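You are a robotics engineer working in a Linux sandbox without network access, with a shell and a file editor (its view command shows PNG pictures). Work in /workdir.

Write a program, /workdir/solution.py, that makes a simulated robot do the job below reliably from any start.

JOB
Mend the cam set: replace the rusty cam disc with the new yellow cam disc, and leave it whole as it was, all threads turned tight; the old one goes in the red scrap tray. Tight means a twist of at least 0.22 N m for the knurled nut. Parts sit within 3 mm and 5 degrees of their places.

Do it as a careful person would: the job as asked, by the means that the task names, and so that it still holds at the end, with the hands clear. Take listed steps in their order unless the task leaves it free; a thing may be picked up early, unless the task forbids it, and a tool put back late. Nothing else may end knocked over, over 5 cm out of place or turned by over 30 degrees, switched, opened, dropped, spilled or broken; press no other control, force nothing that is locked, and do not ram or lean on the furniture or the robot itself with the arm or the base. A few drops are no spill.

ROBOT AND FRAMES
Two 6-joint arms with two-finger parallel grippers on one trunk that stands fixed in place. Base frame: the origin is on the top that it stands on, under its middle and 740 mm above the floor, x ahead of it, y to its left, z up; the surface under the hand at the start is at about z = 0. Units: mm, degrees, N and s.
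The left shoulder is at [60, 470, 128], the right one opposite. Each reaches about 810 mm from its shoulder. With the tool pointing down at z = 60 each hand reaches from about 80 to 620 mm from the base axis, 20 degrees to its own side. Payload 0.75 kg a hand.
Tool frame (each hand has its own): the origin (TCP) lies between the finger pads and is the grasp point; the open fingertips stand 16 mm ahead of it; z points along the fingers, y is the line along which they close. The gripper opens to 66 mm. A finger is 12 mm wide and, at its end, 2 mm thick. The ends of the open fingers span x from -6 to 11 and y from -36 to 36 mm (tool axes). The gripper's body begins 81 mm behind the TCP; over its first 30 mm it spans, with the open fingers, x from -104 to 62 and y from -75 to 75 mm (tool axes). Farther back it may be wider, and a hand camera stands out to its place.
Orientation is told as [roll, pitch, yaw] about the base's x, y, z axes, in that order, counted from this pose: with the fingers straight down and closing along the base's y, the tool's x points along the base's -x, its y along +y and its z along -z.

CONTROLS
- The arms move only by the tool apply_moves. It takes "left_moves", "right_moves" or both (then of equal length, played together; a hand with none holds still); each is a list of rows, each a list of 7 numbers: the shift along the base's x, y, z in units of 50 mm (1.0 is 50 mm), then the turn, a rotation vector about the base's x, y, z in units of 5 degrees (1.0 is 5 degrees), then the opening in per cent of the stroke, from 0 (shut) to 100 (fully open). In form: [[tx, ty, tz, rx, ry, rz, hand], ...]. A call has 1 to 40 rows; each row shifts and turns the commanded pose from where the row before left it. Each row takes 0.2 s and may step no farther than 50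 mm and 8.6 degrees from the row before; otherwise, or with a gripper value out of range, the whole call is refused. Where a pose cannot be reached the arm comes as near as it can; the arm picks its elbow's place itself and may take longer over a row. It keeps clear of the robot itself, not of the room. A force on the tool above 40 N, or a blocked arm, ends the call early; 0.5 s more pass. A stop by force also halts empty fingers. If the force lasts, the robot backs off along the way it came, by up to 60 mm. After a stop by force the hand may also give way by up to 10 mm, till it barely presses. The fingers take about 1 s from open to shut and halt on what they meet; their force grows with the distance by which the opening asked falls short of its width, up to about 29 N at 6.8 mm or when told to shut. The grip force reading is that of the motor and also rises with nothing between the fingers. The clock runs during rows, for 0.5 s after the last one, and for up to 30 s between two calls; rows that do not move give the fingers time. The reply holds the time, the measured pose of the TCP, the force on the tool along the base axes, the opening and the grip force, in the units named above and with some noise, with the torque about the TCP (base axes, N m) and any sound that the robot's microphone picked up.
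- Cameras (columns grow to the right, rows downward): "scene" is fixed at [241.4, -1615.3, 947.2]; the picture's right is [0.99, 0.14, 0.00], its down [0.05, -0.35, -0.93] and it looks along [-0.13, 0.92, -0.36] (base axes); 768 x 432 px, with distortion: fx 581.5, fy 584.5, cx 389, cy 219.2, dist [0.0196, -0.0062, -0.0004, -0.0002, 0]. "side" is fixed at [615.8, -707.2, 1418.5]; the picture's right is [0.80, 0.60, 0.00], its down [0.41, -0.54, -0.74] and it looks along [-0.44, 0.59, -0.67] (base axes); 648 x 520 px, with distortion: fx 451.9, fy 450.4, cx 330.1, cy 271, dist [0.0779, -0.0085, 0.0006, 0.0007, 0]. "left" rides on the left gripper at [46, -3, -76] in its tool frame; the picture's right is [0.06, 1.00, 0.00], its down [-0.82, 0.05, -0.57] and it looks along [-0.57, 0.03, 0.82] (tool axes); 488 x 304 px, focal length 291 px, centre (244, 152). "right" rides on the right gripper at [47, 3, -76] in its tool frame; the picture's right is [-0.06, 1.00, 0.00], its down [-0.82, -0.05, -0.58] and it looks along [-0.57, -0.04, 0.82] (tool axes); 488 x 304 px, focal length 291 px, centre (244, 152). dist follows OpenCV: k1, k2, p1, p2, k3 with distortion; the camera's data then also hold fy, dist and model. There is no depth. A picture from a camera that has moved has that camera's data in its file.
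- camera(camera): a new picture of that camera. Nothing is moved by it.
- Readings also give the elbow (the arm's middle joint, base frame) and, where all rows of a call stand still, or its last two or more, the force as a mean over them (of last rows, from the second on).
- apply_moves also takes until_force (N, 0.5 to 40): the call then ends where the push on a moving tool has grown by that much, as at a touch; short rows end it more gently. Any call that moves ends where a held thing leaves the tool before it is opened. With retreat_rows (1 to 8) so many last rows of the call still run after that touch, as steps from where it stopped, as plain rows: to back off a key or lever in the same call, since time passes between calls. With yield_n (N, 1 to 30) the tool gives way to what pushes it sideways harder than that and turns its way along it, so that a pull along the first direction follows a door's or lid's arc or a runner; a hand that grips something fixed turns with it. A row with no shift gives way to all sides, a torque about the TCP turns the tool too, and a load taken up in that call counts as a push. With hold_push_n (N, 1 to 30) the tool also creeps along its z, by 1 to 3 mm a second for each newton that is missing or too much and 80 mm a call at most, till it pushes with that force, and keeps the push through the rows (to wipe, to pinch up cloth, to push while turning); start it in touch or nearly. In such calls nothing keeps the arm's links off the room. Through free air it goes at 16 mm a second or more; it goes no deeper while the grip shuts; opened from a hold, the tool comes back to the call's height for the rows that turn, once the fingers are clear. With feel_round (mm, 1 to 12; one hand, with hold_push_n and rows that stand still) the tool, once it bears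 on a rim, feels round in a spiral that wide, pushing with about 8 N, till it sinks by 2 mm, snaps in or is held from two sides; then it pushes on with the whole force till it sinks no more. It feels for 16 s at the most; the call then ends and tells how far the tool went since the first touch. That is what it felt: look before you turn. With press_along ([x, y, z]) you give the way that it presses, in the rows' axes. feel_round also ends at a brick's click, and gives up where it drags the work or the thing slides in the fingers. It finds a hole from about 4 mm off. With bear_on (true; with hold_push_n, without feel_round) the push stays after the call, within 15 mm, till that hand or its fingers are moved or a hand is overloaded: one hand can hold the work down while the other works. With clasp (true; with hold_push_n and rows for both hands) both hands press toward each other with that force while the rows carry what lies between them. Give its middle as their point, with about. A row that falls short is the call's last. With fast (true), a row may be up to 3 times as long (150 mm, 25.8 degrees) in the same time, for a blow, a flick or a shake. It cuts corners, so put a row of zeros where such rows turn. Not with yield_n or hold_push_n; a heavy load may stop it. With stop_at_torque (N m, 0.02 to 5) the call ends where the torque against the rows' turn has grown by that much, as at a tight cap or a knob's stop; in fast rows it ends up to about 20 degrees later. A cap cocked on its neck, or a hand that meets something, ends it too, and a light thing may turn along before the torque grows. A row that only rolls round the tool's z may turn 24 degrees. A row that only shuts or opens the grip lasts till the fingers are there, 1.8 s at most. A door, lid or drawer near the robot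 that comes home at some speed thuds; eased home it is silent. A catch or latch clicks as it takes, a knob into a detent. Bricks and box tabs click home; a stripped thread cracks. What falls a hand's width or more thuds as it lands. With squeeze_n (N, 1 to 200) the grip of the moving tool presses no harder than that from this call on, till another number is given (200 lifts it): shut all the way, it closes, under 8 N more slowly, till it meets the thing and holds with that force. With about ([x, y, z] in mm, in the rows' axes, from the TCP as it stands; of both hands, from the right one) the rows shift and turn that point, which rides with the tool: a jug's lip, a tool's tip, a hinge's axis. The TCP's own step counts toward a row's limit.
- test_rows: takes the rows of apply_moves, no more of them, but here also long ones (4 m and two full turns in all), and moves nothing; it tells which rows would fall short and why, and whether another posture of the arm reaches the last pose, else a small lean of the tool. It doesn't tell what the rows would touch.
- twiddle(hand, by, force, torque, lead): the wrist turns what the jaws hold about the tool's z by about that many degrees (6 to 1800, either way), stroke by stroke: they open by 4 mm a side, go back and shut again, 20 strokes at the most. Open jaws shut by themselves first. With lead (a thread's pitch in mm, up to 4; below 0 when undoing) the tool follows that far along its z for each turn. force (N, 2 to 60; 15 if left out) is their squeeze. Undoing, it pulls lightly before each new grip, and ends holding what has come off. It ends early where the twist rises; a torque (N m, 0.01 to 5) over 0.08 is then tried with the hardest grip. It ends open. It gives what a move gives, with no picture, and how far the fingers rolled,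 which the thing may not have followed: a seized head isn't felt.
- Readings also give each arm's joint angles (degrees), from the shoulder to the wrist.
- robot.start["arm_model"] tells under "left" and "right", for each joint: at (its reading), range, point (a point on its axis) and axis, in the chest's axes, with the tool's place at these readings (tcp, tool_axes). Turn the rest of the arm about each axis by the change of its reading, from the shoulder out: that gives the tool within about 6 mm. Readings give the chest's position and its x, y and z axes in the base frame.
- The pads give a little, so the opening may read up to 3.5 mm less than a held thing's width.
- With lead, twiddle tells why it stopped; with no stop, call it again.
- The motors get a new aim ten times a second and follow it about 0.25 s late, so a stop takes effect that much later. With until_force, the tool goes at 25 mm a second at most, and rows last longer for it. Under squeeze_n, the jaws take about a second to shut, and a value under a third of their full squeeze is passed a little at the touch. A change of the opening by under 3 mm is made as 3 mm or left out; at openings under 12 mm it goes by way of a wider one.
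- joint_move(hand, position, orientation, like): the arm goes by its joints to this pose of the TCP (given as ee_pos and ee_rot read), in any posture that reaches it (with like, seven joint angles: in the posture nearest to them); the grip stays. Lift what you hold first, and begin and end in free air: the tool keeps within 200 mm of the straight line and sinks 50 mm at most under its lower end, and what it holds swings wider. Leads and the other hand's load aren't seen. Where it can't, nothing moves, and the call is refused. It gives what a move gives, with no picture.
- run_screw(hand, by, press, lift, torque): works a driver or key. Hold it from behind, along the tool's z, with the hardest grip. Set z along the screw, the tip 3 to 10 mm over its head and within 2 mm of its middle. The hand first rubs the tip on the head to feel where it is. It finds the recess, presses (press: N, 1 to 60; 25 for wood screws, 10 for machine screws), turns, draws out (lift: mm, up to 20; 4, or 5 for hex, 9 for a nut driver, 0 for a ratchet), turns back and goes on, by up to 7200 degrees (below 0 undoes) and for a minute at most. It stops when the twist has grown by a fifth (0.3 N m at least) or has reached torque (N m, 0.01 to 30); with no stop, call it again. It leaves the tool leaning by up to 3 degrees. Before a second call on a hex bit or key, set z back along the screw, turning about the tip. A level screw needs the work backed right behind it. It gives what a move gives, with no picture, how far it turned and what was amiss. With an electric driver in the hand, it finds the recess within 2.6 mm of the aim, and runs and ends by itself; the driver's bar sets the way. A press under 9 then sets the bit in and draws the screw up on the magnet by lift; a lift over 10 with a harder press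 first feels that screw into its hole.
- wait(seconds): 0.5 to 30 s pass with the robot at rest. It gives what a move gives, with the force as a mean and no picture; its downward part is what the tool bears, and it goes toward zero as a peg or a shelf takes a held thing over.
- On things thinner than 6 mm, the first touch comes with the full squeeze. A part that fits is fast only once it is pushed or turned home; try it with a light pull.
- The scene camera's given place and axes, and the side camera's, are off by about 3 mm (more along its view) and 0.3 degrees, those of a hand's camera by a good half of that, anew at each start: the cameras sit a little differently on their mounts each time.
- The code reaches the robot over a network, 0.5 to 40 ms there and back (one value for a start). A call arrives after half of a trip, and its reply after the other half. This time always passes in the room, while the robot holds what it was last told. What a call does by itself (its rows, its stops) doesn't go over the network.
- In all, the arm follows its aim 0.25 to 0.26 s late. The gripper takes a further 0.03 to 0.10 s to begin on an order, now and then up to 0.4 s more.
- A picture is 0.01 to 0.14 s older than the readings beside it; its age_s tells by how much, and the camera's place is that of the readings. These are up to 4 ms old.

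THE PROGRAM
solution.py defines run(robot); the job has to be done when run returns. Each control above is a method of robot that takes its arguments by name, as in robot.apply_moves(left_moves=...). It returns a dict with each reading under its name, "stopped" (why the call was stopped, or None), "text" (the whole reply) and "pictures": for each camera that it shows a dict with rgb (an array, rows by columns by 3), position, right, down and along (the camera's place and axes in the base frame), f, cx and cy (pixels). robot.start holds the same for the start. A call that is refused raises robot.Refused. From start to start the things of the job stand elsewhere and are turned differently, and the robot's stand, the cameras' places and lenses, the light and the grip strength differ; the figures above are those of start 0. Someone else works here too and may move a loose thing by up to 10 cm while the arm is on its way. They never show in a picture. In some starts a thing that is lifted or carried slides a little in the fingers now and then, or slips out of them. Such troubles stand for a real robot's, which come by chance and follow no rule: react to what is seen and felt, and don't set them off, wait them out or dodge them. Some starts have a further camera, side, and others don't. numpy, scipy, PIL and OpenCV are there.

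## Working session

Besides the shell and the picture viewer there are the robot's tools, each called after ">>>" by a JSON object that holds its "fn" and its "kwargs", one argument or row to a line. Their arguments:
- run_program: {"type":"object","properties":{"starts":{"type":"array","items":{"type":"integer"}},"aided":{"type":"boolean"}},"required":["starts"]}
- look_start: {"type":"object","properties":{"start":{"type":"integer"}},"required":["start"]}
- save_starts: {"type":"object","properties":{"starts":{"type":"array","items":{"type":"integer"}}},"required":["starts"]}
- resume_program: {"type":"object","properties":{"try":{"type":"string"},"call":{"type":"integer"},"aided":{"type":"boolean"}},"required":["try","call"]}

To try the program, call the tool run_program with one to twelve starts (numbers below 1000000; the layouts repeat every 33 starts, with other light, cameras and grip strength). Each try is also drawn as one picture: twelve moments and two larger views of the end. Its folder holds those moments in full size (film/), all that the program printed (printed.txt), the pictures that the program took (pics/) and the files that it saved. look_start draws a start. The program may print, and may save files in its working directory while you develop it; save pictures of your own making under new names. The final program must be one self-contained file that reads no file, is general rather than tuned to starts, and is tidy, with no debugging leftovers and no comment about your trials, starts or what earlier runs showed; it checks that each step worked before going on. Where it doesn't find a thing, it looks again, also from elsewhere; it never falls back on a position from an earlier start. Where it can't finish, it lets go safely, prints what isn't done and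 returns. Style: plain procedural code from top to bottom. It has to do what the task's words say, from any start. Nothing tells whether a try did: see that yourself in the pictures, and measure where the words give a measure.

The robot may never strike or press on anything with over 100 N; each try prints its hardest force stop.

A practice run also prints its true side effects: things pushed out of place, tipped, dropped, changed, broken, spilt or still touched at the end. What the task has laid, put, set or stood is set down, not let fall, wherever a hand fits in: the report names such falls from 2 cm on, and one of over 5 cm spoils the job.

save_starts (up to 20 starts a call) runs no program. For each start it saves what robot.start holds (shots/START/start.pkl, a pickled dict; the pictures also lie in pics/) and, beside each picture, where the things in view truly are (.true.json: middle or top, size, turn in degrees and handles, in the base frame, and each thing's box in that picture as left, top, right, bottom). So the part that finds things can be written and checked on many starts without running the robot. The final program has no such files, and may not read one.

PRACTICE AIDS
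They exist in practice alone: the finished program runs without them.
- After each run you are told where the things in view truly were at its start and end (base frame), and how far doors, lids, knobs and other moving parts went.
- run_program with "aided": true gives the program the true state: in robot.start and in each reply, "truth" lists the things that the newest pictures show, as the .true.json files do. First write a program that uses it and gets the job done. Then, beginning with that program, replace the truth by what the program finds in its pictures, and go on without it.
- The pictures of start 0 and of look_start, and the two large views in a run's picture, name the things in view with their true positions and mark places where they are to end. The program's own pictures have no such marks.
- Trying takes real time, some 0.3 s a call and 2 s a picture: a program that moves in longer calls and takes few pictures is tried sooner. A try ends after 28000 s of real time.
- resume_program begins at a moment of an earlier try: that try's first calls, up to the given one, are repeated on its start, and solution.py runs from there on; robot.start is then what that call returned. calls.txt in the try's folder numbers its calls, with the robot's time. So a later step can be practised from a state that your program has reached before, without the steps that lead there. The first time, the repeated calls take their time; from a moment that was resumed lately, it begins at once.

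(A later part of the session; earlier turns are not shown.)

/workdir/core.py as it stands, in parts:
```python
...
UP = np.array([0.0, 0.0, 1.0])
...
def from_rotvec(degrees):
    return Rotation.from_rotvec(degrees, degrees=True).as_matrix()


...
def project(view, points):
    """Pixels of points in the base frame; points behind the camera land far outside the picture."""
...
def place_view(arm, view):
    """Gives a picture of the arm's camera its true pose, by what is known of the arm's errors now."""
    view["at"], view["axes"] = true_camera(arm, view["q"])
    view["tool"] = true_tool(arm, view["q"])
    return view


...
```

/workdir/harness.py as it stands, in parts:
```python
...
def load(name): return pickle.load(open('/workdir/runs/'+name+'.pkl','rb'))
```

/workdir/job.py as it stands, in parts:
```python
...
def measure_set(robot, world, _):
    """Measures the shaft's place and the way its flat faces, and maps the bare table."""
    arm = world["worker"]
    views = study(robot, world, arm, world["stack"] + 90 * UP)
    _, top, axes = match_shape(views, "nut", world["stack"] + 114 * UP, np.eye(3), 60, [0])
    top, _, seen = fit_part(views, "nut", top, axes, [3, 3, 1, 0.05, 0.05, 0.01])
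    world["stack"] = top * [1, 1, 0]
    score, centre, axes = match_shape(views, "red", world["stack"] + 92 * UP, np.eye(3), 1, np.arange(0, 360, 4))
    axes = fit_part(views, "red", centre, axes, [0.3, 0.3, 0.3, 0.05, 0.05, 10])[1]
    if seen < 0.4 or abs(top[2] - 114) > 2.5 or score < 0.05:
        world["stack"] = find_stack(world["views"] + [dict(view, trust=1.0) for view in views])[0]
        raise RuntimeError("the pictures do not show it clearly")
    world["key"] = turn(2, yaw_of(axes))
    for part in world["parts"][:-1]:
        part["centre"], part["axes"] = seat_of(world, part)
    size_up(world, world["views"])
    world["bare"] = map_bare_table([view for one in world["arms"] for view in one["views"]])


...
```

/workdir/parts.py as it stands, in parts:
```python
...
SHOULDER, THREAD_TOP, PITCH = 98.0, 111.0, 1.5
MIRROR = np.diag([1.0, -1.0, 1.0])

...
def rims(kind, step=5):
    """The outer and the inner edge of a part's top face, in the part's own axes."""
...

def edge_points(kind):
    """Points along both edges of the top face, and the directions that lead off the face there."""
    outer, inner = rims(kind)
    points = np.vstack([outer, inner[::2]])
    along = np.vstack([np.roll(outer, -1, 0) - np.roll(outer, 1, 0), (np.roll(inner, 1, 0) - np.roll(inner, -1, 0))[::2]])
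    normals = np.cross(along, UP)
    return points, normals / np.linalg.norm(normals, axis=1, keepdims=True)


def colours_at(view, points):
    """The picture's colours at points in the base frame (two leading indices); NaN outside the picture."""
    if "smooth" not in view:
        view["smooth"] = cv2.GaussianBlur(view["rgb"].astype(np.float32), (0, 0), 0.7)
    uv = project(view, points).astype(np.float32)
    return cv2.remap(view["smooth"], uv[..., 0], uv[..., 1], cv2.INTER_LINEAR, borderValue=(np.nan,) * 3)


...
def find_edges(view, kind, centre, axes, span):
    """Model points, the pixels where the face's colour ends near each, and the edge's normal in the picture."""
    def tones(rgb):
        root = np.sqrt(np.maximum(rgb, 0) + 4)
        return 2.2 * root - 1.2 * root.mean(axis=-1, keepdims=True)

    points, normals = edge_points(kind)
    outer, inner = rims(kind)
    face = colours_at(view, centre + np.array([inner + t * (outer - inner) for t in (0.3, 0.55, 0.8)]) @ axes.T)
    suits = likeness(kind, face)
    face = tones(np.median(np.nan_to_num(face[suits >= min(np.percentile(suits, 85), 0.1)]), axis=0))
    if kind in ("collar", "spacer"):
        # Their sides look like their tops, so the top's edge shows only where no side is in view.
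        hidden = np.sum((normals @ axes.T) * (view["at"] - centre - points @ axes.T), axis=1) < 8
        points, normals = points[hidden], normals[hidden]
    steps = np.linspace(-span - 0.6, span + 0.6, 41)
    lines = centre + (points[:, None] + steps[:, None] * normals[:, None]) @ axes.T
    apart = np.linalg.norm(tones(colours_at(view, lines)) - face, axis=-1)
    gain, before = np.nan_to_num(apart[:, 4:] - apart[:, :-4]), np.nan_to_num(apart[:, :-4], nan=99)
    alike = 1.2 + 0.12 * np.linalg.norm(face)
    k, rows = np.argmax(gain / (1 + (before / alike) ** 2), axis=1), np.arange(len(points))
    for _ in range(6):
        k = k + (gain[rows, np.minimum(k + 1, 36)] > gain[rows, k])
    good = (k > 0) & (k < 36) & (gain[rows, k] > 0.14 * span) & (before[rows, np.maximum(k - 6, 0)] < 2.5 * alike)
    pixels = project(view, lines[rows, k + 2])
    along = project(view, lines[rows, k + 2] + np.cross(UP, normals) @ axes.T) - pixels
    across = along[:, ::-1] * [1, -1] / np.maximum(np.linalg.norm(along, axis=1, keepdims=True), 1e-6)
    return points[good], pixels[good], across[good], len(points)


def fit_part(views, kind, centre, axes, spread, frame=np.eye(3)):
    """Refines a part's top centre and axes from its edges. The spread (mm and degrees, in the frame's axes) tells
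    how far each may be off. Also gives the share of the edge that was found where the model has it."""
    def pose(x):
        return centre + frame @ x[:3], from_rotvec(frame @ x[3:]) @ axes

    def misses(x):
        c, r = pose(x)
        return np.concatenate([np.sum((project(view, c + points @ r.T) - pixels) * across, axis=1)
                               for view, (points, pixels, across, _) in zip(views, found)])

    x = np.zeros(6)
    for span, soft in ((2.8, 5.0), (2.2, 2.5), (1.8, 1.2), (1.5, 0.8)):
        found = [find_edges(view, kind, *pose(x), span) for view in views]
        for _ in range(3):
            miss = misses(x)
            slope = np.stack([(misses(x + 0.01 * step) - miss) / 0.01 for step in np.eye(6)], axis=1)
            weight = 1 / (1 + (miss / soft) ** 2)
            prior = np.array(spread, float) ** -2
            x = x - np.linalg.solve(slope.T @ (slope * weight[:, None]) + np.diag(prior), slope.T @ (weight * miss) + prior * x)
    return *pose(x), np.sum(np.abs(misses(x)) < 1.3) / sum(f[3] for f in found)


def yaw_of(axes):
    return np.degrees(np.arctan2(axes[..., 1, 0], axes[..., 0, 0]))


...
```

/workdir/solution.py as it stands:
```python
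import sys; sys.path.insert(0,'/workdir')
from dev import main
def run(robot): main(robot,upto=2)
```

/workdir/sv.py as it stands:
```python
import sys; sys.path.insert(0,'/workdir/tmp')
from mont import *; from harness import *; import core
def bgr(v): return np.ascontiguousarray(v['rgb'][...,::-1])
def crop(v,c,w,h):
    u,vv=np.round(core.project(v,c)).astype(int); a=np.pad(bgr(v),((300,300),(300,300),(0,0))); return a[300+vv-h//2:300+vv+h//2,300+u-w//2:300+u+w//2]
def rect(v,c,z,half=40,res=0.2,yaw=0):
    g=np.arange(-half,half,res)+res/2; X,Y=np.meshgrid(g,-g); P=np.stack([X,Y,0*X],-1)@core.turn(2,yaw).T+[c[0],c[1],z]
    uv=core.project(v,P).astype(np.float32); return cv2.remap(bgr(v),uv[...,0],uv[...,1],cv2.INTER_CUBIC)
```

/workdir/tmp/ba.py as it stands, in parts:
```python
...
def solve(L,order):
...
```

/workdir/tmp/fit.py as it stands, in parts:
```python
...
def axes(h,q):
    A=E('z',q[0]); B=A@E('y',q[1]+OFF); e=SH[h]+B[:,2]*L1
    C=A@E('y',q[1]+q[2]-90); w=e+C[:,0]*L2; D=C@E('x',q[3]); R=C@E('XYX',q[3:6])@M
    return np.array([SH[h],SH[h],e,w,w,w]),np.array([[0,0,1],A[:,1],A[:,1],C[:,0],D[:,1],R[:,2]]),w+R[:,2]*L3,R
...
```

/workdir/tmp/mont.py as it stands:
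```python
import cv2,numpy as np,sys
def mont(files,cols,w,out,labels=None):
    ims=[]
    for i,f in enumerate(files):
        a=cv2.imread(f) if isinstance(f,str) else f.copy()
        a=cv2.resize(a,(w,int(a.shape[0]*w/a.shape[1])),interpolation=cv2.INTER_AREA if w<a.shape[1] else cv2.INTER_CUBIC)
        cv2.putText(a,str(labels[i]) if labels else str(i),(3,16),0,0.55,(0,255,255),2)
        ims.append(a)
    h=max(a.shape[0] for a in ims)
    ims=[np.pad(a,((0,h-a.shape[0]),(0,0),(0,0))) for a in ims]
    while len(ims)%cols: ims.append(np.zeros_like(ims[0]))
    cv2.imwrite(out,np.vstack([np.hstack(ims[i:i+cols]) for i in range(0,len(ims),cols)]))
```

>>> {"fn": "run_program", "kwargs": {
  "starts": [0,12,27],
  "aided": false
}}

```text
start 0: the program ran to its end; ended at 36 s after 27 calls; force stops 0; side effects: none; picture: runs/016_start0/film.png
truly, at the start (base frame, mm): blue cam disc middle [89.0, -119.0, 34.0], turned 85.0 degrees; yellow cam disc middle [171.0, -232.0, 4.0], turned -44.0 degrees; green cam disc middle [95.0, -114.0, 70.0], turned 85.0 degrees; red cam disc middle [99.0, -112.0, 88.0], turned 85.0 degrees; thrust collar middle [95.0, -114.0, 96.0], turned 85.0 degrees; knurled nut middle [95.0, -114.0, 107.0], turned 85.0 degrees; rusty cam disc middle [95.0, -108.0, 52.0], turned 85.0 degrees; scrap top [110.0, 155.0, 4.0], turned 85.0 degrees
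truly, at the end (base frame, mm): blue cam disc middle [89.0, -119.0, 34.0], turned 85.0 degrees; yellow cam disc middle [171.0, -232.0, 4.0], turned -44.0 degrees; green cam disc middle [95.0, -114.0, 70.0], turned 85.0 degrees; red cam disc middle [99.0, -112.0, 88.0], turned 85.0 degrees; thrust collar middle [95.0, -114.0, 96.0], turned 85.0 degrees; knurled nut middle [95.0, -114.0, 107.0], turned 85.0 degrees; rusty cam disc middle [95.0, -108.0, 52.0], turned 85.0 degrees; scrap top [110.0, 155.0, 4.0], turned 85.0 degrees; leaflet middle [-234.0, -114.0, 133.0], turned 93.0 degrees; red scrap tray middle [110.0, 155.0, 15.0], turned 85.0 degrees
== 0 find the things call 0 t=0
    size_up S=[  90. -125.] L=[-245.05 -108.07   91.24] T=[100. 165.  84.] Y=[ 160. -230.]
    learn_from left False n=19 links=0 e=[0. 0. 0. 0. 0. 0.]
    learn_from left True n=19 links=11 e=[ 0.   -0.14 -0.06  0.05  0.17 -0.35]
    learn_from left False n=23 links=0 e=[-0.   -0.14 -0.06  0.05  0.17 -0.35]
    learn_from left True n=28 links=23 e=[-0.    0.2  -0.11 -0.03  0.2   0.34]
    learn_from right False n=19 links=0 e=[0. 0. 0. 0. 0. 0.]
    learn_from right True n=23 links=8 e=[-0.    0.41  0.05 -1.35 -2.14 -1.75]
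    learn_from right False n=25 links=0 e=[-0.    0.41  0.05 -1.35 -2.14 -1.75]
    learn_from right True n=33 links=22 e=[ 0.    0.4   0.06 -1.33 -1.93 -1.96]
    size_up S=[  95. -120.] L=[-241.6  -111.36   91.14] T=[110. 155.  84.] Y=[ 170. -230.]
== 1 measure the cam set call 19 t=22.4
    learn_from right True n=23 links=19 e=[-0.    0.35 -0.   -1.3  -1.86 -2.02]
    learn_from right True n=26 links=15 e=[-0.    0.37  0.09 -1.26 -1.95 -2.09]
    learn_from right True n=30 links=21 e=[ 0.    0.37 -0.16 -1.29 -1.81 -2.1 ]
    learn_from right True n=25 links=18 e=[ 0.    0.32  0.07 -1.29 -1.92 -2.14]
    match_shape #11 nut 0.68 [ 102.5 -115.5  114. ] yaw 0
    fit_part nut [ 102.3  -115.32  114.17] yaw -0.0 q=0.77
    match_shape #11 red 0.48 [ 102.3  -115.32   92.  ] yaw 84
    fit_part red [ 102.09 -114.75   91.95] yaw 85.3 q=0.53
    size_up S=[ 102.3  -115.32] L=[-240.94 -110.36   90.98] T=[110. 155.  84.] Y=[ 170. -230.]
== END ok True calls 27 t 36.0 pics 12 real 56

start 12: the program ran to its end; ended at 38 s after 27 calls; force stops 0; side effects: none; picture: runs/016_start12/film.png
truly, at the start (base frame, mm): blue cam disc middle [348.0, -73.0, 34.0], turned 136.0 degrees; yellow cam disc middle [461.0, -14.0, 4.0], turned 160.0 degrees; green cam disc middle [348.0, -65.0, 70.0], turned 136.0 degrees; red cam disc middle [349.0, -60.0, 88.0], turned 136.0 degrees; thrust collar middle [348.0, -65.0, 96.0], turned 136.0 degrees; knurled nut middle [348.0, -65.0, 107.0], turned 136.0 degrees; rusty cam disc middle [344.0, -60.0, 52.0], turned 136.0 degrees; scrap top [146.0, 114.0, 4.0], turned 136.0 degrees; leaflet middle [223.0, -229.0, 133.0], turned 136.0 degrees; red scrap tray middle [146.0, 114.0, 15.0], turned 136.0 degrees
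truly, at the end (base frame, mm): blue cam disc middle [348.0, -73.0, 34.0], turned 136.0 degrees; yellow cam disc middle [461.0, -14.0, 4.0], turned 160.0 degrees; green cam disc middle [348.0, -65.0, 70.0], turned 136.0 degrees; red cam disc middle [349.0, -60.0, 88.0], turned 136.0 degrees; thrust collar middle [348.0, -65.0, 96.0], turned 136.0 degrees; knurled nut middle [348.0, -65.0, 107.0], turned 136.0 degrees; rusty cam disc middle [344.0, -60.0, 52.0], turned 136.0 degrees; scrap top [146.0, 114.0, 4.0], turned 136.0 degrees; leaflet middle [223.0, -229.0, 133.0], turned 136.0 degrees; red scrap tray middle [146.0, 114.0, 15.0], turned 136.0 degrees
== 0 find the things call 0 t=0
    size_up S=[345. -65.] L=[ 213.67 -232.67  135.66] T=[135. 110. 138.] Y=[450. -15.]
    learn_from left False n=16 links=0 e=[0. 0. 0. 0. 0. 0.]
    learn_from left True n=29 links=11 e=[-0.   -0.19 -0.2   0.58 -1.76 -1.07]
    learn_from left True n=24 links=8 e=[-0.   -0.02  0.25  0.11 -2.7   0.43]
    learn_from left True n=26 links=20 e=[ 0.    0.56  0.09 -0.08 -2.22  0.11]
    learn_from right False n=28 links=0 e=[0. 0. 0. 0. 0. 0.]
    learn_from right False n=9 links=0 e=[0. 0. 0. 0. 0. 0.]
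    learn_from right False n=16 links=0 e=[0. 0. 0. 0. 0. 0.]
    learn_from right False n=18 links=0 e=[0. 0. 0. 0. 0. 0.]
    size_up S=[350. -55.] L=[ 224.05 -227.23  135.07] T=[150. 115. 138.] Y=[450. -10.]
== 1 measure the cam set call 19 t=22.7
    learn_from right True n=39 links=8 e=[ 0.   -0.3  -0.1   1.06  2.24  1.23]
    learn_from right True n=18 links=11 e=[ 0.   -0.39  0.22  0.95  3.03  0.91]
    learn_from right True n=29 links=12 e=[ 0.   -0.3  -0.37  1.19  3.73  0.71]
    learn_from right True n=36 links=19 e=[-0.   -0.12 -0.64  1.14  3.76  0.69]
    match_shape #11 nut 0.69 [335.  -65.5 114. ] yaw 0
    fit_part nut [334.52 -64.8  113.5 ] yaw 0.0 q=0.57
    match_shape #11 red 0.43 [334.52 -64.8   92.  ] yaw 140
    fit_part red [334.3  -64.71  91.93] yaw 137.1 q=0.53
    size_up S=[334.52 -64.8 ] L=[ 211.93 -232.12  135.49] T=[140. 110. 138.] Y=[445. -10.]
== END ok True calls 27 t 38.0 pics 12 real 57

start 27: the program ran to its end; ended at 39 s after 27 calls; force stops 0; side effects: none; picture: runs/016_start27/film.png
truly, at the start (base frame, mm): blue cam disc middle [326.0, 78.0, 34.0], turned -94.0 degrees; yellow cam disc middle [470.0, 64.0, 4.0], turned 108.0 degrees; green cam disc middle [320.0, 73.0, 70.0], turned -94.0 degrees; red cam disc middle [316.0, 70.0, 88.0], turned -94.0 degrees; thrust collar middle [320.0, 73.0, 96.0], turned -94.0 degrees; knurled nut middle [320.0, 73.0, 107.0], turned -94.0 degrees; rusty cam disc middle [319.0, 66.0, 52.0], turned -94.0 degrees; scrap top [310.0, -197.0, 4.0], turned -94.0 degrees; red scrap tray middle [310.0, -197.0, 15.0], turned -94.0 degrees; leaflet middle [684.0, 49.0, 133.0], turned -94.0 degrees
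truly, at the end (base frame, mm): blue cam disc middle [326.0, 78.0, 34.0], turned -94.0 degrees; yellow cam disc middle [470.0, 64.0, 4.0], turned 108.0 degrees; green cam disc middle [320.0, 73.0, 70.0], turned -94.0 degrees; red cam disc middle [316.0, 70.0, 88.0], turned -94.0 degrees; thrust collar middle [320.0, 73.0, 96.0], turned -94.0 degrees; knurled nut middle [320.0, 73.0, 107.0], turned -94.0 degrees; rusty cam disc middle [319.0, 66.0, 52.0], turned -94.0 degrees; scrap top [310.0, -197.0, 4.0], turned -94.0 degrees; red scrap tray middle [310.0, -197.0, 15.0], turned -94.0 degrees; leaflet middle [684.0, 49.0, 133.0], turned -94.0 degrees
== 0 find the things call 0 t=0
    size_up S=[310.  65.] L=[686.3   46.47 265.94] T=[ 315. -200.   84.] Y=[475.  65.]
    learn_from right False n=30 links=0 e=[0. 0. 0. 0. 0. 0.]
    learn_from right True n=32 links=10 e=[ 0.    0.28  0.09  1.07 -1.01  3.06]
    learn_from right False n=21 links=0 e=[-0.    0.28  0.09  1.07 -1.01  3.06]
    learn_from right True n=30 links=22 e=[ 0.    0.07  0.12  0.96 -0.66  2.83]
    learn_from left False n=36 links=0 e=[0. 0. 0. 0. 0. 0.]
    learn_from left True n=39 links=19 e=[-0.    0.3   0.12  1.84  0.09  0.32]
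    learn_from left True n=38 links=16 e=[ 0.    0.21  0.09  1.96  0.24 -0.09]
    learn_from left True n=35 links=29 e=[-0.    0.2  -0.03  1.95  0.84 -0.13]
    size_up S=[315.  80.] L=[685.74  47.54 266.11] T=[ 310. -195.   84.] Y=[470.  70.]
== 1 measure the cam set call 19 t=22.9
    learn_from left True n=22 links=14 e=[ 0.    0.22 -0.07  1.97  0.83 -0.1 ]
    learn_from left True n=35 links=26 e=[ 0.    0.19 -0.35  2.    1.1  -0.07]
    learn_from left True n=21 links=14 e=[-0.    0.38 -0.44  1.93  1.13 -0.06]
    learn_from left True n=21 links=16 e=[ 0.    0.41 -0.5   1.95  1.21 -0.12]
    match_shape #11 nut 0.68 [322.5  77.  114. ] yaw 0
    fit_part nut [322.43  77.53 113.6 ] yaw 0.0 q=0.82
    match_shape #11 red 0.52 [322.43  77.53  92.  ] yaw -92
    fit_part red [323.02  77.25  92.15] yaw -90.8 q=0.46
    size_up S=[322.43  77.53] L=[686.24  46.69 265.96] T=[ 310. -195.   84.] Y=[470.  70.]
== END ok True calls 27 t 38.8 pics 12 real 56
```

```bash
cd /workdir && cat > tmp/key.py <<'E'
import sys; sys.path.insert(0,'/workdir')
from sv import *; from job import *
run=sys.argv[1]; V=[v for v in load(run+'/views') if v['step']==1]; w,n=load(run+'/end'); arm=w['worker']
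ims=[]
for v in V:
    place_view(arm,v); S=w['stack']
    im=rect(v,S,92,half=50,res=0.25)
    o=rims('red',2)[0]@w['key'].T
    pts=np.c_[o[:,0]/0.25+200,200-o[:,1]/0.25]
    for p in pts[::2]: cv2.circle(im,tuple(np.round(p).astype(int)),1,(255,255,0),-1)
    ims.append(im)
    c,a,q=fit_part([v],'red',S+92*UP,w['key'],[0.3,0.3,0.3,.05,.05,10]); c2,a2,q2=fit_part([v],'green',S+74*UP,w['key'],[0.3,0.3,0.3,.05,.05,10])
    print('%.1f %.2f  green %.1f %.2f'%(yaw_of(a),q,yaw_of(a2),q2))
c2,a2,q2=fit_part(V,'green',S+74*UP,w['key'],[0.3,0.3,0.3,.05,.05,10]); print('green all',yaw_of(a2),q2)
cv2.imwrite('tmp/o.png',np.hstack(ims))
E
python tmp/key.py 016_start0; python tmp/key.py 016_start12; python tmp/key.py 016_start27
```

```text
98.2 0.46  green 77.4 0.39
85.1 0.45  green 90.1 0.10
85.9 0.67  green 88.5 0.33
85.4 0.54  green 82.0 0.27
green all 83.2758759911761 0.22916666666666666
137.5 0.73  green 137.3 0.50
138.1 0.47  green 135.6 0.25
137.0 0.67  green 141.0 0.33
137.2 0.58  green 146.9 0.17
green all 138.47822048344892 0.3125
-80.8 0.49  green -100.0 0.24
-93.7 0.47  green -100.7 0.22
-89.0 0.45  green -93.7 0.39
-92.5 0.48  green -88.9 0.22
green all -93.5336062223426 0.20833333333333334
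```

View /workdir/tmp/o.png

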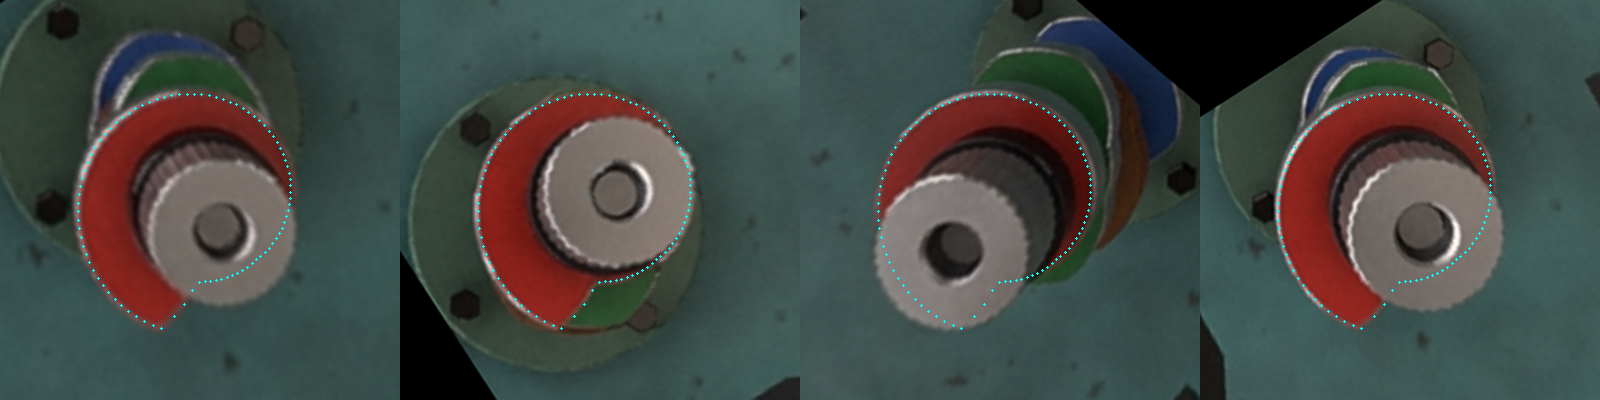

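```bash
cd /workdir && cp parts.py old/parts_v2.py && python - <<'E'
p=open('parts.py').read()
old=p[p.index('def edge_points'):p.index('def colours_at')]
new='''def edge_points(kind):
    """Points along both edges of the top face, and the directions that lead off the face there."""
    points, normals = [], []
    for rim, side in zip(rims(kind, 0.5), (1, -1)):
        along = np.roll(rim, -1, 0) - np.roll(rim, 1, 0)
        lengths = np.linalg.norm(along, axis=1)
        k = np.unique((np.cumsum(lengths) / 3.6).astype(int), return_index=True)[1]
        points.append(rim[k])
        normals.append(side * np.cross(along[k], UP) / lengths[k, None])
    return np.vstack(points), np.vstack(normals)


'''
p=p.replace(old,new)
p=p.replace('''    steps = np.linspace(-span - 0.6, span + 0.6, 41)
''','''    for top, radius in view.get("covers", []):
        rays = view["at"] - centre - points @ axes.T
        free = np.linalg.norm(view["at"] - rays * (view["at"][2] - top[2]) / rays[:, 2:] - top, axis=1) > radius + span
        points, normals = points[free], normals[free]
    steps = np.linspace(-span - 0.6, span + 0.6, 41)
''')
p=p.replace('''    """Model points, the pixels where the face's colour ends near each, and the edge's normal in the picture."""''','''    """Model points and normals, the pixels where the face's colour ends near each, and the edge's normal in the picture.
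    Points behind the view's covers (level discs, as centre and radius) are left out."""''')
p=p.replace("    return points[good], pixels[good], across[good], len(points)","    return points[good], normals[good], pixels[good], across[good], len(points)")
old=p[p.index('def fit_part'):p.index('def yaw_of')]
new='''def fit_part(views, kind, centre, axes, spread, frame=np.eye(3)):
    """Refines a part's top centre and axes from its edges, which blur may all shift alike. The spread (mm and degrees,
    in the frame's axes) tells how far each may be off. Also gives the share of the edge that lies where the model has it."""
    def pose(x):
        return centre + frame @ x[:3], from_rotvec(frame @ x[3:6]) @ axes

    def misses(x):
        c, r = pose(x)
        return np.concatenate([np.sum((project(view, c + (points + x[6] * normals) @ r.T) - pixels) * across, axis=1)
                               for view, (points, normals, pixels, across, _) in zip(views, found)])

    x, prior = np.zeros(7), np.r_[spread, BLUR] ** -2.0
    for span, soft in ((2.8, 5.0), (2.2, 2.5), (1.8, 1.2), (1.5, 0.8)):
        found = [find_edges(view, kind, *pose(x), span) for view in views]
        for _ in range(3):
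            miss = misses(x)
            slope = np.stack([(misses(x + 0.01 * step) - miss) / 0.01 for step in np.eye(7)], axis=1)
            weight = 1 / (1 + (miss / soft) ** 2)
            x = x - np.linalg.solve(slope.T @ (slope * weight[:, None]) + np.diag(prior), slope.T @ (weight * miss) + prior * x)
    return *pose(x), np.sum(np.abs(misses(x)) < 1.3) / max(sum(edges[4] for edges in found), 1)


'''
p=p.replace(old,new).replace('MIRROR = np.diag','BLUR = 0.15\nMIRROR = np.diag')
open('parts.py','w').write(p)
E
sed -i 's/place_view(arm,v); S=w\[.stack.\]/place_view(arm,v); S=w["stack"]; v["covers"]=[(S+114*UP,17),(S+107*UP,17),(S+100*UP,18.5)]/' tmp/key.py
cat >> tmp/key.py <<'E'
c2,a2,q2=fit_part(V,'red',S+92*UP,w['key'],[0.3,0.3,0.3,.05,.05,10]); print('red all',yaw_of(a2),q2)
E
for s in 0 12 27; do python tmp/key.py 016_start$s; done; cat tmp/tf.py | head -40
```

```text
86.7 0.91  green 77.7 0.55
83.8 1.00  green 91.0 0.07
85.8 0.99  green 84.4 0.81
84.7 1.00  green 79.1 0.51
green all 81.0562847406046 0.3701067615658363
red all 84.56548793043015 0.9704918032786886
137.1 1.00  green 137.3 0.80
138.9 0.99  green 135.8 0.34
136.8 1.00  green 144.1 0.40
137.5 0.91  green 150.7 0.22
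green all 140.34594721827517 0.40863787375415284
red all 137.22440620529235 0.8273809523809523
-92.5 1.00  green -88.7 0.21
-93.5 1.00  green -96.6 0.34
-88.1 1.00  green -93.6 0.68
-92.5 1.00  green -89.7 0.20
green all -93.93199161469248 0.3076923076923077
red all -93.23142136930471 0.9926470588235294
import sys,time,warnings; sys.path.insert(0,'/workdir')
from sv import *; from parts import *
V={v['tag']:v for v in load('012_start0/views')}; V.update({v['tag']:v for v in load('011_start0/views') if 'collar' in v['tag']}); V.update({v['tag']:v for v in load('009_start0/views') if v['tag'] in('nut held','nut above','nut top')})
FLAT=[5,5,.05,.05,.05,10]
for name,kind,P in (('nut','nut',(230,-120)),('collar','collar',(190,-45)),('red','red',(275,-45)),('spacer1','spacer',(300,-130)),('green','green',(240,-205)),('rusty','rusty',(235,-300)),('yellow','yellow',(142,-287))):
    for t in ('top','above'):
        v=V.get(name+' '+t)
        if v is None: continue
        t0=time.time(); c,R,q=spot_part(v,kind,np.array([*P,SHAPES[kind]['thick']]),np.eye(3),60,180,FLAT); q2=fit_part([v],kind,c,R@MIRROR,FLAT)[2]
        print(name,t,c,'%.1f q %.2f mirror %.2f det %.0f t %.2f'%(yaw_of(R),q,q2,np.linalg.det(R),time.time()-t0))
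    for t in ('held','low'):
        v=V.get(name+' '+t)
        if v is None: continue
        p,T=v['tool']; R0=T@TOOL_DOWN; c0=p+T[:,2]*(16-SHAPES[kind]['thick'])
        c2,R2,q=spot_part(v,kind,c0,R0,10,12,[3,3,3,.7,6 if SHAPES[kind]['flat'] else 1.5,6]); print('   ',name,t,T.T@(c2-p),to_rotvec(R0.T@R2),'q %.2f'%q)
S=np.array([102.3,-116,0]); W=load('014_start0/views')
for v,(kind,seat) in zip([v for v in W if 'done' in v['tag']],(('yellow',48),('spacer',56),('green',66),('spacer',74),('red',84),('collar',92))):
    c=S+[0,0,seat+SHAPES[kind]['thick']]; r=spot_part(v,kind,c,turn(2,85),6,12,[1,1,3,1,1,6]); f=fit_part([v],kind,c,turn(2,85),[1,1,3,1,1,6]); g=fit_part([v],'spacer',S+[0,0,seat+SHAPES[kind]['thick']+10],turn(2,85),[1,1,3,1,1,6])
    print(v['tag'],r and (r[0]-c,round(yaw_of(r[1]),1),round(r[2],2)),'| direct',f[0]-c,round(f[2],2),'| absent spacer',round(g[2],2))
for k in ('red','green','yellow'): print(k,[(round(yaw_of(h['axes'].T@TOOL_DOWN)),round(h['width']),np.round(h['centre'][:2]).tolist()) for h in holds_for(k,[0])][:9])
```

```bash
cd /workdir && sed -i '$d' tmp/tf.py && python tmp/tf.py 2>&1 | cut -c1-170; python - <<'E'
j=open('/workdir/job.py').read()
j=j.replace('''    axes = fit_part(views, "red", centre, axes, [0.3, 0.3, 0.3, 0.05, 0.05, 10])[1]
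''','''    covers = [(world["stack"] + z * UP, radius) for z, radius in ((114, 17), (107, 17), (100, 18.5))]
    axes = fit_part([dict(view, covers=covers) for view in views], "red", centre, axes, [0.3, 0.3, 0.3, 0.05, 0.05, 10])[1]
''')
open('/workdir/job.py','w').write(j)
E
sed -i 's/main(robot,upto=2)/main(robot)/' solution.py
```

```text
nut top [ 231.62 -119.73   14.01] 0.0 q 0.86 mirror 0.56 det 1 t 0.03
nut above [ 231.56 -120.19   14.01] 0.0 q 0.86 mirror 0.78 det 1 t 0.03
    nut held [1.26 0.3  4.43] [-0.7  -0.65 -0.02] q 0.68
collar top [193.4  -37.09   8.  ] -0.0 q 0.91 mirror 0.90 det 1 t 0.03
collar above [193.26 -37.41   8.  ] 0.0 q 0.97 mirror 0.89 det 1 t 0.02
    collar held [-5.35  0.52  8.27] [ 0.01 -0.6  -0.  ] q 0.95
    collar low [-5.15  0.76  8.21] [-1.24 -0.68  0.  ] q 0.89
red top [272.99 -43.85   8.  ] 89.5 q 1.00 mirror 0.27 det 1 t 0.09
red above [273.29 -44.05   8.  ] 88.5 q 1.00 mirror 0.25 det 1 t 0.10
    red held [-0.41  4.42  9.61] [0.09 0.37 4.27] q 0.99
    red low [-0.4   4.43  9.54] [0.06 0.43 4.29] q 0.99
spacer1 top [ 301.74 -126.54   10.  ] 0.0 q 0.84 mirror 0.85 det 1 t 0.03
spacer1 above [ 301.89 -127.35   10.  ] 0.0 q 0.91 mirror 0.87 det 1 t 0.02
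    spacer1 held [0.04 0.55 8.05] [-0.99 -0.18 -0.04] q 0.89
    spacer1 low [-0.1   0.5   8.17] [-0.89 -0.   -0.  ] q 0.80
green top [ 239.1  -204.75    7.99] 84.8 q 1.00 mirror 0.91 det 1 t 0.06
green above [ 239.09 -205.06    8.  ] 85.0 q 0.99 mirror 0.89 det 1 t 0.07
    green held [-0.7   0.43  9.19] [-0.58  0.28 -0.61] q 0.98
    green low [-0.71  0.42  9.19] [-0.07  0.05 -0.69] q 0.99
rusty top [ 234.96 -301.01    8.02] 84.6 q 0.82 mirror 0.77 det 1 t 0.05
rusty above [ 235.09 -301.38    8.02] 84.9 q 0.90 mirror 0.83 det 1 t 0.06
    rusty held [3.28 0.45 5.25] [ 0.32  0.36 -0.86] q 0.84
    rusty low [3.23 0.43 5.34] [ 0.61  0.34 -0.52] q 0.86
yellow top [ 138.58 -281.62    8.  ] -48.9 q 1.00 mirror 0.89 det 1 t 0.11
yellow done (array([ 0.49,  1.11, -2.43]), np.float64(84.7), np.float64(0.76)) | direct [ 0.5   1.   -2.05] 0.76 | absent spacer 0.26
spacer done None | direct [-0.56 -0.55  1.94] 0.67 | absent spacer 0.71
green done (array([ 0.05,  0.7 , -0.37]), np.float64(85.1), np.float64(0.74)) | direct [ 0.04  0.64 -0.18] 0.75 | absent spacer 0.05
spacer done (array([-0.36, -1.82,  4.2 ]), np.float64(85.0), np.float64(0.8)) | direct [-0.38 -1.67  3.9 ] 0.8 | absent spacer 0.8
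red done (array([-0.4 ,  0.18, -0.41]), np.float64(84.9), np.float64(0.93)) | direct [-0.39  0.16 -0.45] 0.93 | absent spacer 0.24
collar done (array([ 0.09,  1.57, -3.14]), np.float64(85.0), np.float64(0.76)) | direct [-0.08  0.51 -0.87] 0.74 | absent spacer 0.53
```

>>> {"fn": "run_program", "kwargs": {
  "starts": [0],
  "aided": false
}}

```text
start 0: the program ran to its end; ended at 564 s after 451 calls; force stops 0; side effects: none; picture: runs/017_start0/film.png
truly, at the start (base frame, mm): blue cam disc middle [89.0, -119.0, 34.0], turned 85.0 degrees; yellow cam disc middle [171.0, -232.0, 4.0], turned -44.0 degrees; green cam disc middle [95.0, -114.0, 70.0], turned 85.0 degrees; red cam disc middle [99.0, -112.0, 88.0], turned 85.0 degrees; thrust collar middle [95.0, -114.0, 96.0], turned 85.0 degrees; knurled nut middle [95.0, -114.0, 107.0], turned 85.0 degrees; rusty cam disc middle [95.0, -108.0, 52.0], turned 85.0 degrees; scrap top [110.0, 155.0, 4.0], turned 85.0 degrees
truly, at the end (base frame, mm): blue cam disc middle [89.0, -119.0, 34.0], turned 85.0 degrees; yellow cam disc middle [95.0, -108.0, 52.0], turned 86.0 degrees; green cam disc middle [95.0, -114.0, 70.0], turned 85.0 degrees; red cam disc middle [99.0, -112.0, 88.0], turned 85.0 degrees; thrust collar middle [95.0, -115.0, 96.0], turned 85.0 degrees; knurled nut middle [95.0, -114.0, 107.0], turned 60.0 degrees; rusty cam disc middle [104.0, 150.0, 8.0], turned -176.0 degrees; scrap top [110.0, 155.0, 4.0], turned 85.0 degrees
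nut r14 d=[-0.46  0.19  0.01] yaw=-0.0 tilt=0.0 q=0.84
    shut_on True w=33.6 op=32.8 d=[-0.51 -0.31 -0.26]
    spot_part #43 nut r10 d=[ 0.38 -0.47  1.52] yaw=-0.0 tilt=0.2 q=0.78
knurled nut: the hand is held back
    spot_part #44 nut r10 d=[ 1.26  1.61 -3.65] yaw=-0.0 tilt=1.3 q=0.68
    feel_down f=5 h=2.5 xy=[0.95 0.22]
knurled nut: it does not sit on the thread
    spot_part #45 nut r10 d=[ 0.11  0.34 -2.75] yaw=-0.0 tilt=0.6 q=0.77
    feel_down f=5 h=1.8 xy=[-0.23 -1.06]
    turn_about_shaft 233->-67 now -67 stop=False twist=0.12 op=32.8 undone=5.20 z=132.7
    turn_about_shaft 233->-67 now -66 stop=False twist=0.17 op=33.0 undone=4.37 z=122.9
    turn_about_shaft 233->-67 now -66 stop=False twist=0.08 op=33.0 undone=3.54 z=123.4
    turn_about_shaft 233->-67 now -66 stop=False twist=0.10 op=32.8 undone=2.71 z=120.9
    turn_about_shaft 233->-67 now -66 stop=False twist=0.16 op=33.0 undone=1.87 z=120.1
    turn_about_shaft 233->-67 now -66 stop=False twist=0.09 op=33.0 undone=1.04 z=119.6
    turn_about_shaft 233->-67 now 127 stop=True twist=-0.23 op=33.0 undone=0.21 z=119.2
    nut_height #46 116.57
knurled nut: it is not down on the collar
    turn_about_shaft 233->-67 now 211 stop=True twist=-0.48 op=32.8 undone=1.71 z=123.1
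    nut_height #47 115.64
knurled nut: it is not down on the collar
    turn_about_shaft 233->-67 now 229 stop=True twist=-0.43 op=32.8 undone=1.09 z=121.2
    nut_height #48 115.02
== 16 tighten the nut call 409 t=508.0
    turn_about_shaft 233->230 now 231 stop=False twist=0.29 op=33.0 undone=0.68 z=118.5
    turn_about_shaft 230->227 now 229 stop=False twist=0.35 op=32.8 undone=0.68 z=118.5
    turn_about_shaft 227->224 now 225 stop=False twist=0.51 op=32.8 undone=0.68 z=118.5
== 17 put the rusty disc in the tray call 417 t=515.4
    learn_from left True n=30 links=17 e=[-0.    0.33 -0.35  0.02  0.35  0.16]
    learn_from left True n=20 links=12 e=[-0.    0.38 -0.5   0.08  0.43  0.17]
    learn_from left True n=25 links=16 e=[-0.    0.32 -0.55  0.09  0.48  0.14]
    learn_from left True n=21 links=16 e=[-0.    0.29 -0.48  0.09  0.41  0.15]
    find_tray [110. 150.] 84 0.96
    spot_part #54 rusty r14 d=[-7.56  2.47  0.03] yaw=-0.0 tilt=0.0 q=0.86
    shut_on True w=51.7 op=50.6 d=[-0.46 -0.64  1.57]
    feel_down f=5 h=1.7 xy=[ 0.89 -0.19]
    find_tray [115. 155.] 84 0.84
    match_shape #55 rusty 0.55 [110. 150.  12.] yaw 180
== 18 take the hands away call 450 t=560.3
== END ok True calls 451 t 563.9 pics 56 real 809
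```

```bash
cd /workdir && sed -n '17,150p' runs/017_start0/printed.txt | cut -c1-150
```

```text
    match_shape #11 nut 0.66 [ 101.  -115.5  114. ] yaw 0
    fit_part nut [ 102.25 -115.74  113.44] yaw 0.0 q=0.82
    match_shape #11 red 0.50 [ 102.25 -115.74   92.  ] yaw 84
    fit_part red [ 101.93 -115.48   91.83] yaw 85.1 q=0.98
    size_up S=[ 102.25 -115.74] L=[-240.65 -110.21   90.86] T=[110. 155.  84.] Y=[ 170. -230.]
== 2 unscrew the nut call 27 t=35.7
    turn_about_shaft -67->233 now 232 stop=False twist=-0.08 op=32.8 undone=0.00 z=121.9
    turn_about_shaft -67->233 now 233 stop=False twist=-0.12 op=33.2 undone=0.83 z=121.9
    turn_about_shaft -67->233 now 232 stop=False twist=-0.14 op=32.6 undone=1.67 z=122.4
    turn_about_shaft -67->233 now 232 stop=False twist=-0.08 op=32.8 undone=2.50 z=124.3
    turn_about_shaft -67->233 now 233 stop=False twist=-0.09 op=33.2 undone=3.33 z=126.1
    turn_about_shaft -67->233 now 233 stop=False twist=-0.12 op=32.8 undone=4.17 z=127.6
    turn_about_shaft -67->233 now 232 stop=False twist=-0.03 op=32.6 undone=5.00 z=126.4
    feel_down f=5 h=-1.1 xy=[-1.07 -3.43]
    spot_part #12 nut r14 d=[-1.21 -3.92  0.  ] yaw=-0.0 tilt=0.0 q=0.86
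    park right at [ 223.61 -118.67]
== 3 take off the thrust collar call 77 t=119.5
    shut_on True w=38.8 op=36.5 d=[-0.17  0.86 -0.44]
    feel_down f=5 h=-1.1 xy=[-0.46  0.65]
    spot_part #13 collar r14 d=[-0.88 -0.32  0.  ] yaw=0.0 tilt=0.0 q=0.85
    park right at [  43.29 -219.98]
== 4 take off the red cam disc call 89 t=133.6
    shut_on True w=49.7 op=48.4 d=[-0.68 -0.24 -1.24]
    feel_down f=5 h=-2.2 xy=[-1.35 -0.3 ]
    spot_part #14 red r14 d=[-0.49 -0.71  0.01] yaw=-0.4 tilt=0.0 q=0.82
    park right at [191.83 -32.35]
== 5 take off the upper spacer call 101 t=147.8
    shut_on True w=32.4 op=30.8 d=[ 0.07  0.1  -1.04]
    feel_down f=5 h=-1.0 xy=[-0.82 -1.55]
    spot_part #15 spacer r14 d=[-0.93 -2.11  0.  ] yaw=0.0 tilt=0.0 q=0.98
    park right at [ -16.39 -134.04]
== 6 take off the green cam disc call 115 t=163.9
    shut_on True w=43.8 op=43.1 d=[-0.36  0.28  0.18]
    feel_down f=5 h=-0.6 xy=[-0.93 -2.97]
    spot_part #16 green r14 d=[-1.67 -3.11 -0.  ] yaw=-0.7 tilt=0.0 q=0.84
    park right at [ 281.73 -192.4 ]
== 7 take off the lower spacer call 129 t=181.6
    shut_on True w=32.4 op=30.8 d=[ 0.09  0.38 -0.13]
    feel_down f=5 h=-0.2 xy=[2.46 0.91]
    spot_part #17 spacer r14 d=[2.08 0.56 0.  ] yaw=0.0 tilt=0.0 q=0.85
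    park right at [303.02 -95.29]
== 8 take off the rusty cam disc call 144 t=199.3
    shut_on True w=51.7 op=50.4 d=[0.48 0.64 0.72]
    feel_down f=5 h=1.5 xy=[-1.41 -0.47]
    spot_part #18 rusty r14 d=[-1.08 -1.23  0.02] yaw=-0.3 tilt=0.0 q=0.58
    spot_part #18 rusty r29 d=[-1.08 -1.23  0.02] yaw=-0.3 tilt=0.0 q=0.58
    park right at [242.8   72.82]
== 9 put on the yellow cam disc call 160 t=218.9
    match_shape #19 yellow 0.84 [ 171.5 -230.     8. ] yaw -45
    spot_part #20 yellow r29 d=[ 1.96  0.79 -0.01] yaw=-44.5 tilt=0.0 q=0.99
    spot_part #21 yellow r14 d=[-0.42  1.11 -0.01] yaw=-0.8 tilt=0.0 q=0.84
yellow cam disc: the hand is held back
    spot_part #22 yellow r14 d=[-0.02 -0.05 -0.01] yaw=0.2 tilt=0.0 q=0.82
    shut_on True w=51.7 op=49.9 d=[ 0.03  1.06 -0.59]
    spot_part #23 yellow r10 d=[-0.35  1.58  0.7 ] yaw=0.9 tilt=0.9 q=0.94
    feel_down f=9 h=-0.2 xy=[-0.92 -0.36]
    spot_part #24 yellow r4 d=[-0.26 -0.31 -0.39] yaw=1.6 tilt=0.0 q=0.63
== 10 put on the lower spacer call 188 t=255.3
    spot_part #25 spacer r14 d=[ 0.32 -0.04  0.  ] yaw=-0.0 tilt=0.0 q=0.85
    shut_on True w=32.4 op=30.8 d=[-0.75  0.33 -0.45]
    spot_part #26 spacer r10 d=[-0.73 -0.34 -0.16] yaw=0.0 tilt=0.7 q=0.87
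    feel_down f=9 h=-0.3 xy=[-0.43 -0.28]
== 11 put on the green cam disc call 212 t=278.9
    spot_part #27 green r14 d=[ 0.42 -0.31 -0.01] yaw=0.2 tilt=0.0 q=0.81
    shut_on False w=43.8 op=55.4 d=[ 1.77 -0.01  1.55]
green cam disc: the fingers missed it
    spot_part #28 green r14 None
    spot_part #28 green r29 None
    match_shape #29 green 0.33 [ 343.76 -244.42    8.  ] yaw -60
    match_shape #29 green 0.27 [ 348.26 -236.92    8.  ] yaw 165
    match_shape #30 green 0.54 [ 345.26 -245.92    8.  ] yaw 120
    spot_part #31 green r29 d=[-0.74 -0.09 -0.  ] yaw=-0.5 tilt=0.0 q=0.99
    spot_part #32 green r14 d=[ 0.36  0.07 -0.01] yaw=-0.5 tilt=0.0 q=0.84
    shut_on True w=43.8 op=43.1 d=[-0.23 -0.13 -0.12]
    spot_part #33 green r10 d=[-0.59  0.86  0.05] yaw=0.6 tilt=0.3 q=0.90
    feel_down f=9 h=0.1 xy=[-0.39  0.38]
    spot_part #34 green r4 d=[-0.16  0.47 -0.05] yaw=0.6 tilt=0.0 q=0.74
== 12 put on the upper spacer call 254 t=318.3
    spot_part #35 spacer r14 d=[-0.62  0.65 -0.  ] yaw=-0.0 tilt=0.0 q=0.82
    shut_on True w=32.4 op=30.6 d=[ 0.48 -0.73 -0.99]
    spot_part #36 spacer r10 d=[-0.72  0.05  1.44] yaw=-0.0 tilt=0.8 q=0.80
    feel_down f=9 h=0.7 xy=[-0.66 -0.41]
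== 13 put on the red cam disc call 271 t=335.6
    spot_part #37 red r14 d=[-0.63  0.97 -0.  ] yaw=0.4 tilt=0.0 q=1.00
    shut_on True w=49.7 op=48.4 d=[0.23 0.42 0.6 ]
    spot_part #38 red r10 d=[-0.01  0.43 -0.22] yaw=0.1 tilt=0.5 q=1.00
    feel_down f=9 h=0.3 xy=[-0.31  0.49]
    spot_part #39 red r4 d=[-0.07  0.68 -0.14] yaw=0.1 tilt=0.0 q=0.95
== 14 put on the thrust collar call 296 t=358.0
    spot_part #40 collar r14 d=[-1.07  0.3  -0.  ] yaw=-0.0 tilt=0.0 q=0.88
    shut_on True w=38.8 op=36.7 d=[-0.28  0.28 -0.25]
    spot_part #41 collar r10 d=[ 0.13  0.9  -0.23] yaw=0.0 tilt=1.2 q=0.89
    feel_down f=9 h=-0.6 xy=[-0.2   0.24]
== 15 screw on the nut call 318 t=378.2
    spot_part #42 nut r14 d=[-0.46  0.19  0.01] yaw=-0.0 tilt=0.0 q=0.84
    shut_on True w=33.6 op=32.8 d=[-0.51 -0.31 -0.26]
    spot_part #43 nut r10 d=[ 0.38 -0.47  1.52] yaw=-0.0 tilt=0.2 q=0.78
knurled nut: the hand is held back
    spot_part #44 nut r10 d=[ 1.26  1.61 -3.65] yaw=-0.0 tilt=1.3 q=0.68
    feel_down f=5 h=2.5 xy=[0.95 0.22]
knurled nut: it does not sit on the thread
    spot_part #45 nut r10 d=[ 0.11  0.34 -2.75] yaw=-0.0 tilt=0.6 q=0.77
    feel_down f=5 h=1.8 xy=[-0.23 -1.06]
    turn_about_shaft 233->-67 now -67 stop=False twist=0.12 op=32.8 undone=5.20 z=132.7
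    turn_about_shaft 233->-67 now -66 stop=False twist=0.17 op=33.0 undone=4.37 z=122.9
    turn_about_shaft 233->-67 now -66 stop=False twist=0.08 op=33.0 undone=3.54 z=123.4
    turn_about_shaft 233->-67 now -66 stop=False twist=0.10 op=32.8 undone=2.71 z=120.9
    turn_about_shaft 233->-67 now -66 stop=False twist=0.16 op=33.0 undone=1.87 z=120.1
    turn_about_shaft 233->-67 now -66 stop=False twist=0.09 op=33.0 undone=1.04 z=119.6
    turn_about_shaft 233->-67 now 127 stop=True twist=-0.23 op=33.0 undone=0.21 z=119.2
    nut_height #46 116.57
knurled nut: it is not down on the collar
    turn_about_shaft 233->-67 now 211 stop=True twist=-0.48 op=32.8 undone=1.71 z=123.1
    nut_height #47 115.64
knurled nut: it is not down on the collar
    turn_about_shaft 233->-67 now 229 stop=True twist=-0.43 op=32.8 undone=1.09 z=121.2
    nut_height #48 115.02
== 16 tighten the nut call 409 t=508.0
    turn_about_shaft 233->230 now 231 stop=False twist=0.29 op=33.0 undone=0.68 z=118.5
    turn_about_shaft 230->227 now 229 stop=False twist=0.35 op=32.8 undone=0.68 z=118.5
    turn_about_shaft 227->224 now 225 stop=False twist=0.51 op=32.8 undone=0.68 z=118.5
== 17 put the rusty disc in the tray call 417 t=515.4
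    learn_from left True n=30 links=17 e=[-0.    0.33 -0.35  0.02  0.35  0.16]
    learn_from left True n=20 links=12 e=[-0.    0.38 -0.5   0.08  0.43  0.17]
    learn_from left True n=25 links=16 e=[-0.    0.32 -0.55  0.09  0.48  0.14]
    learn_from left True n=21 links=16 e=[-0.    0.29 -0.48  0.09  0.41  0.15]
    find_tray [110. 150.] 84 0.96
    spot_part #54 rusty r14 d=[-7.56  2.47  0.03] yaw=-0.0 tilt=0.0 q=0.86
    shut_on True w=51.7 op=50.6 d=[-0.46 -0.64  1.57]
    feel_down f=5 h=1.7 xy=[ 0.89 -0.19]
    find_tray [115. 155.] 84 0.84
    match_shape #55 rusty 0.55 [110. 150.  12.] yaw 180
== 18 take the hands away call 450 t=560.3
== END ok True calls 451 t 563.9 pics 56 real 809
```

```bash
cd /workdir && sed -n '160,176p;212,226p;318,345p' runs/017_start0/calls.txt | cut -c1-220; ls runs/017_start0 runs/017_start0/film
```

```text
160 218.9 s camera
161 221.4 s apply_moves
162 221.4 s camera
163 223.0 s apply_moves
164 223.0 s camera
165 230.2 s apply_moves
166 230.2 s camera
167 231.2 s apply_moves
168 231.9 s apply_moves
169 233.4 s wait
170 234.6 s apply_moves
171 235.5 s apply_moves
172 235.6 s camera
173 236.5 s apply_moves
174 237.2 s apply_moves
175 238.8 s apply_moves
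176 240.0 s apply_moves
212 278.9 s apply_moves
213 281.3 s apply_moves
214 281.3 s camera
215 282.3 s apply_moves
216 283.0 s apply_moves
217 283.7 s apply_moves
218 284.4 s apply_moves
219 285.3 s apply_moves
220 286.1 s apply_moves
221 286.8 s apply_moves
222 288.3 s apply_moves
223 289.6 s apply_moves
224 291.1 s wait
225 292.4 s apply_moves
226 293.2 s apply_moves
318 378.2 s apply_moves
319 380.4 s apply_moves
320 380.4 s camera
321 381.4 s apply_moves
322 382.2 s apply_moves
323 382.9 s apply_moves
324 383.6 s apply_moves
325 384.3 s apply_moves
326 385.4 s apply_moves
327 386.6 s apply_moves
328 392.5 s apply_moves
329 392.5 s camera
330 393.5 s apply_moves
331 394.2 s apply_moves
332 395.7 s wait
333 396.6 s apply_moves
334 397.4 s apply_moves
335 397.4 s camera
336 398.1 s apply_moves
337 398.8 s apply_moves
338 399.6 s apply_moves
339 400.3 s apply_moves
340 401.7 s apply_moves
341 403.2 s wait
342 404.1 s apply_moves
343 404.9 s apply_moves
344 404.9 s camera
345 405.6 s apply_moves
runs/017_start0:
calls.txt
end.pkl
film
film.png
pics
printed.txt
solution.py
step0.pkl
step1.pkl
step10.pkl
step11.pkl
step12.pkl
step13.pkl
step14.pkl
step15.pkl
step16.pkl
step17.pkl
step18.pkl
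step2.pkl
step3.pkl
step4.pkl
step5.pkl
step6.pkl
step7.pkl
step8.pkl
step9.pkl
views.pkl

runs/017_start0/film:
00_0s.png
01_26s.png
02_62s.png
03_85s.png
04_111s.png
05_139s.png
06_184s.png
07_230s.png
08_287s.png
09_353s.png
10_461s.png
11_564s.png
```

```bash
cd /workdir && cat > tmp/v.py <<'E'
import sys; sys.path.insert(0,'/workdir')
from sv import *
run=sys.argv[1]; V=load(run+'/views'); ims=[]
for k in sys.argv[2:]:
    im=bgr(V[int(k)]).copy(); cv2.putText(im,'#%s n%d'%(k,V[int(k)]['n']),(4,16),0,0.55,(0,255,255),1); ims.append(im)
while len(ims)%3 and len(ims)>3: ims.append(0*ims[0])
cv2.imwrite('tmp/o.png',np.vstack([np.hstack(ims[i:i+3]) for i in range(0,len(ims),3)]))
E
python tmp/v.py 017_start0 21 22 27 28 29 30
```

```text
(no output)
```

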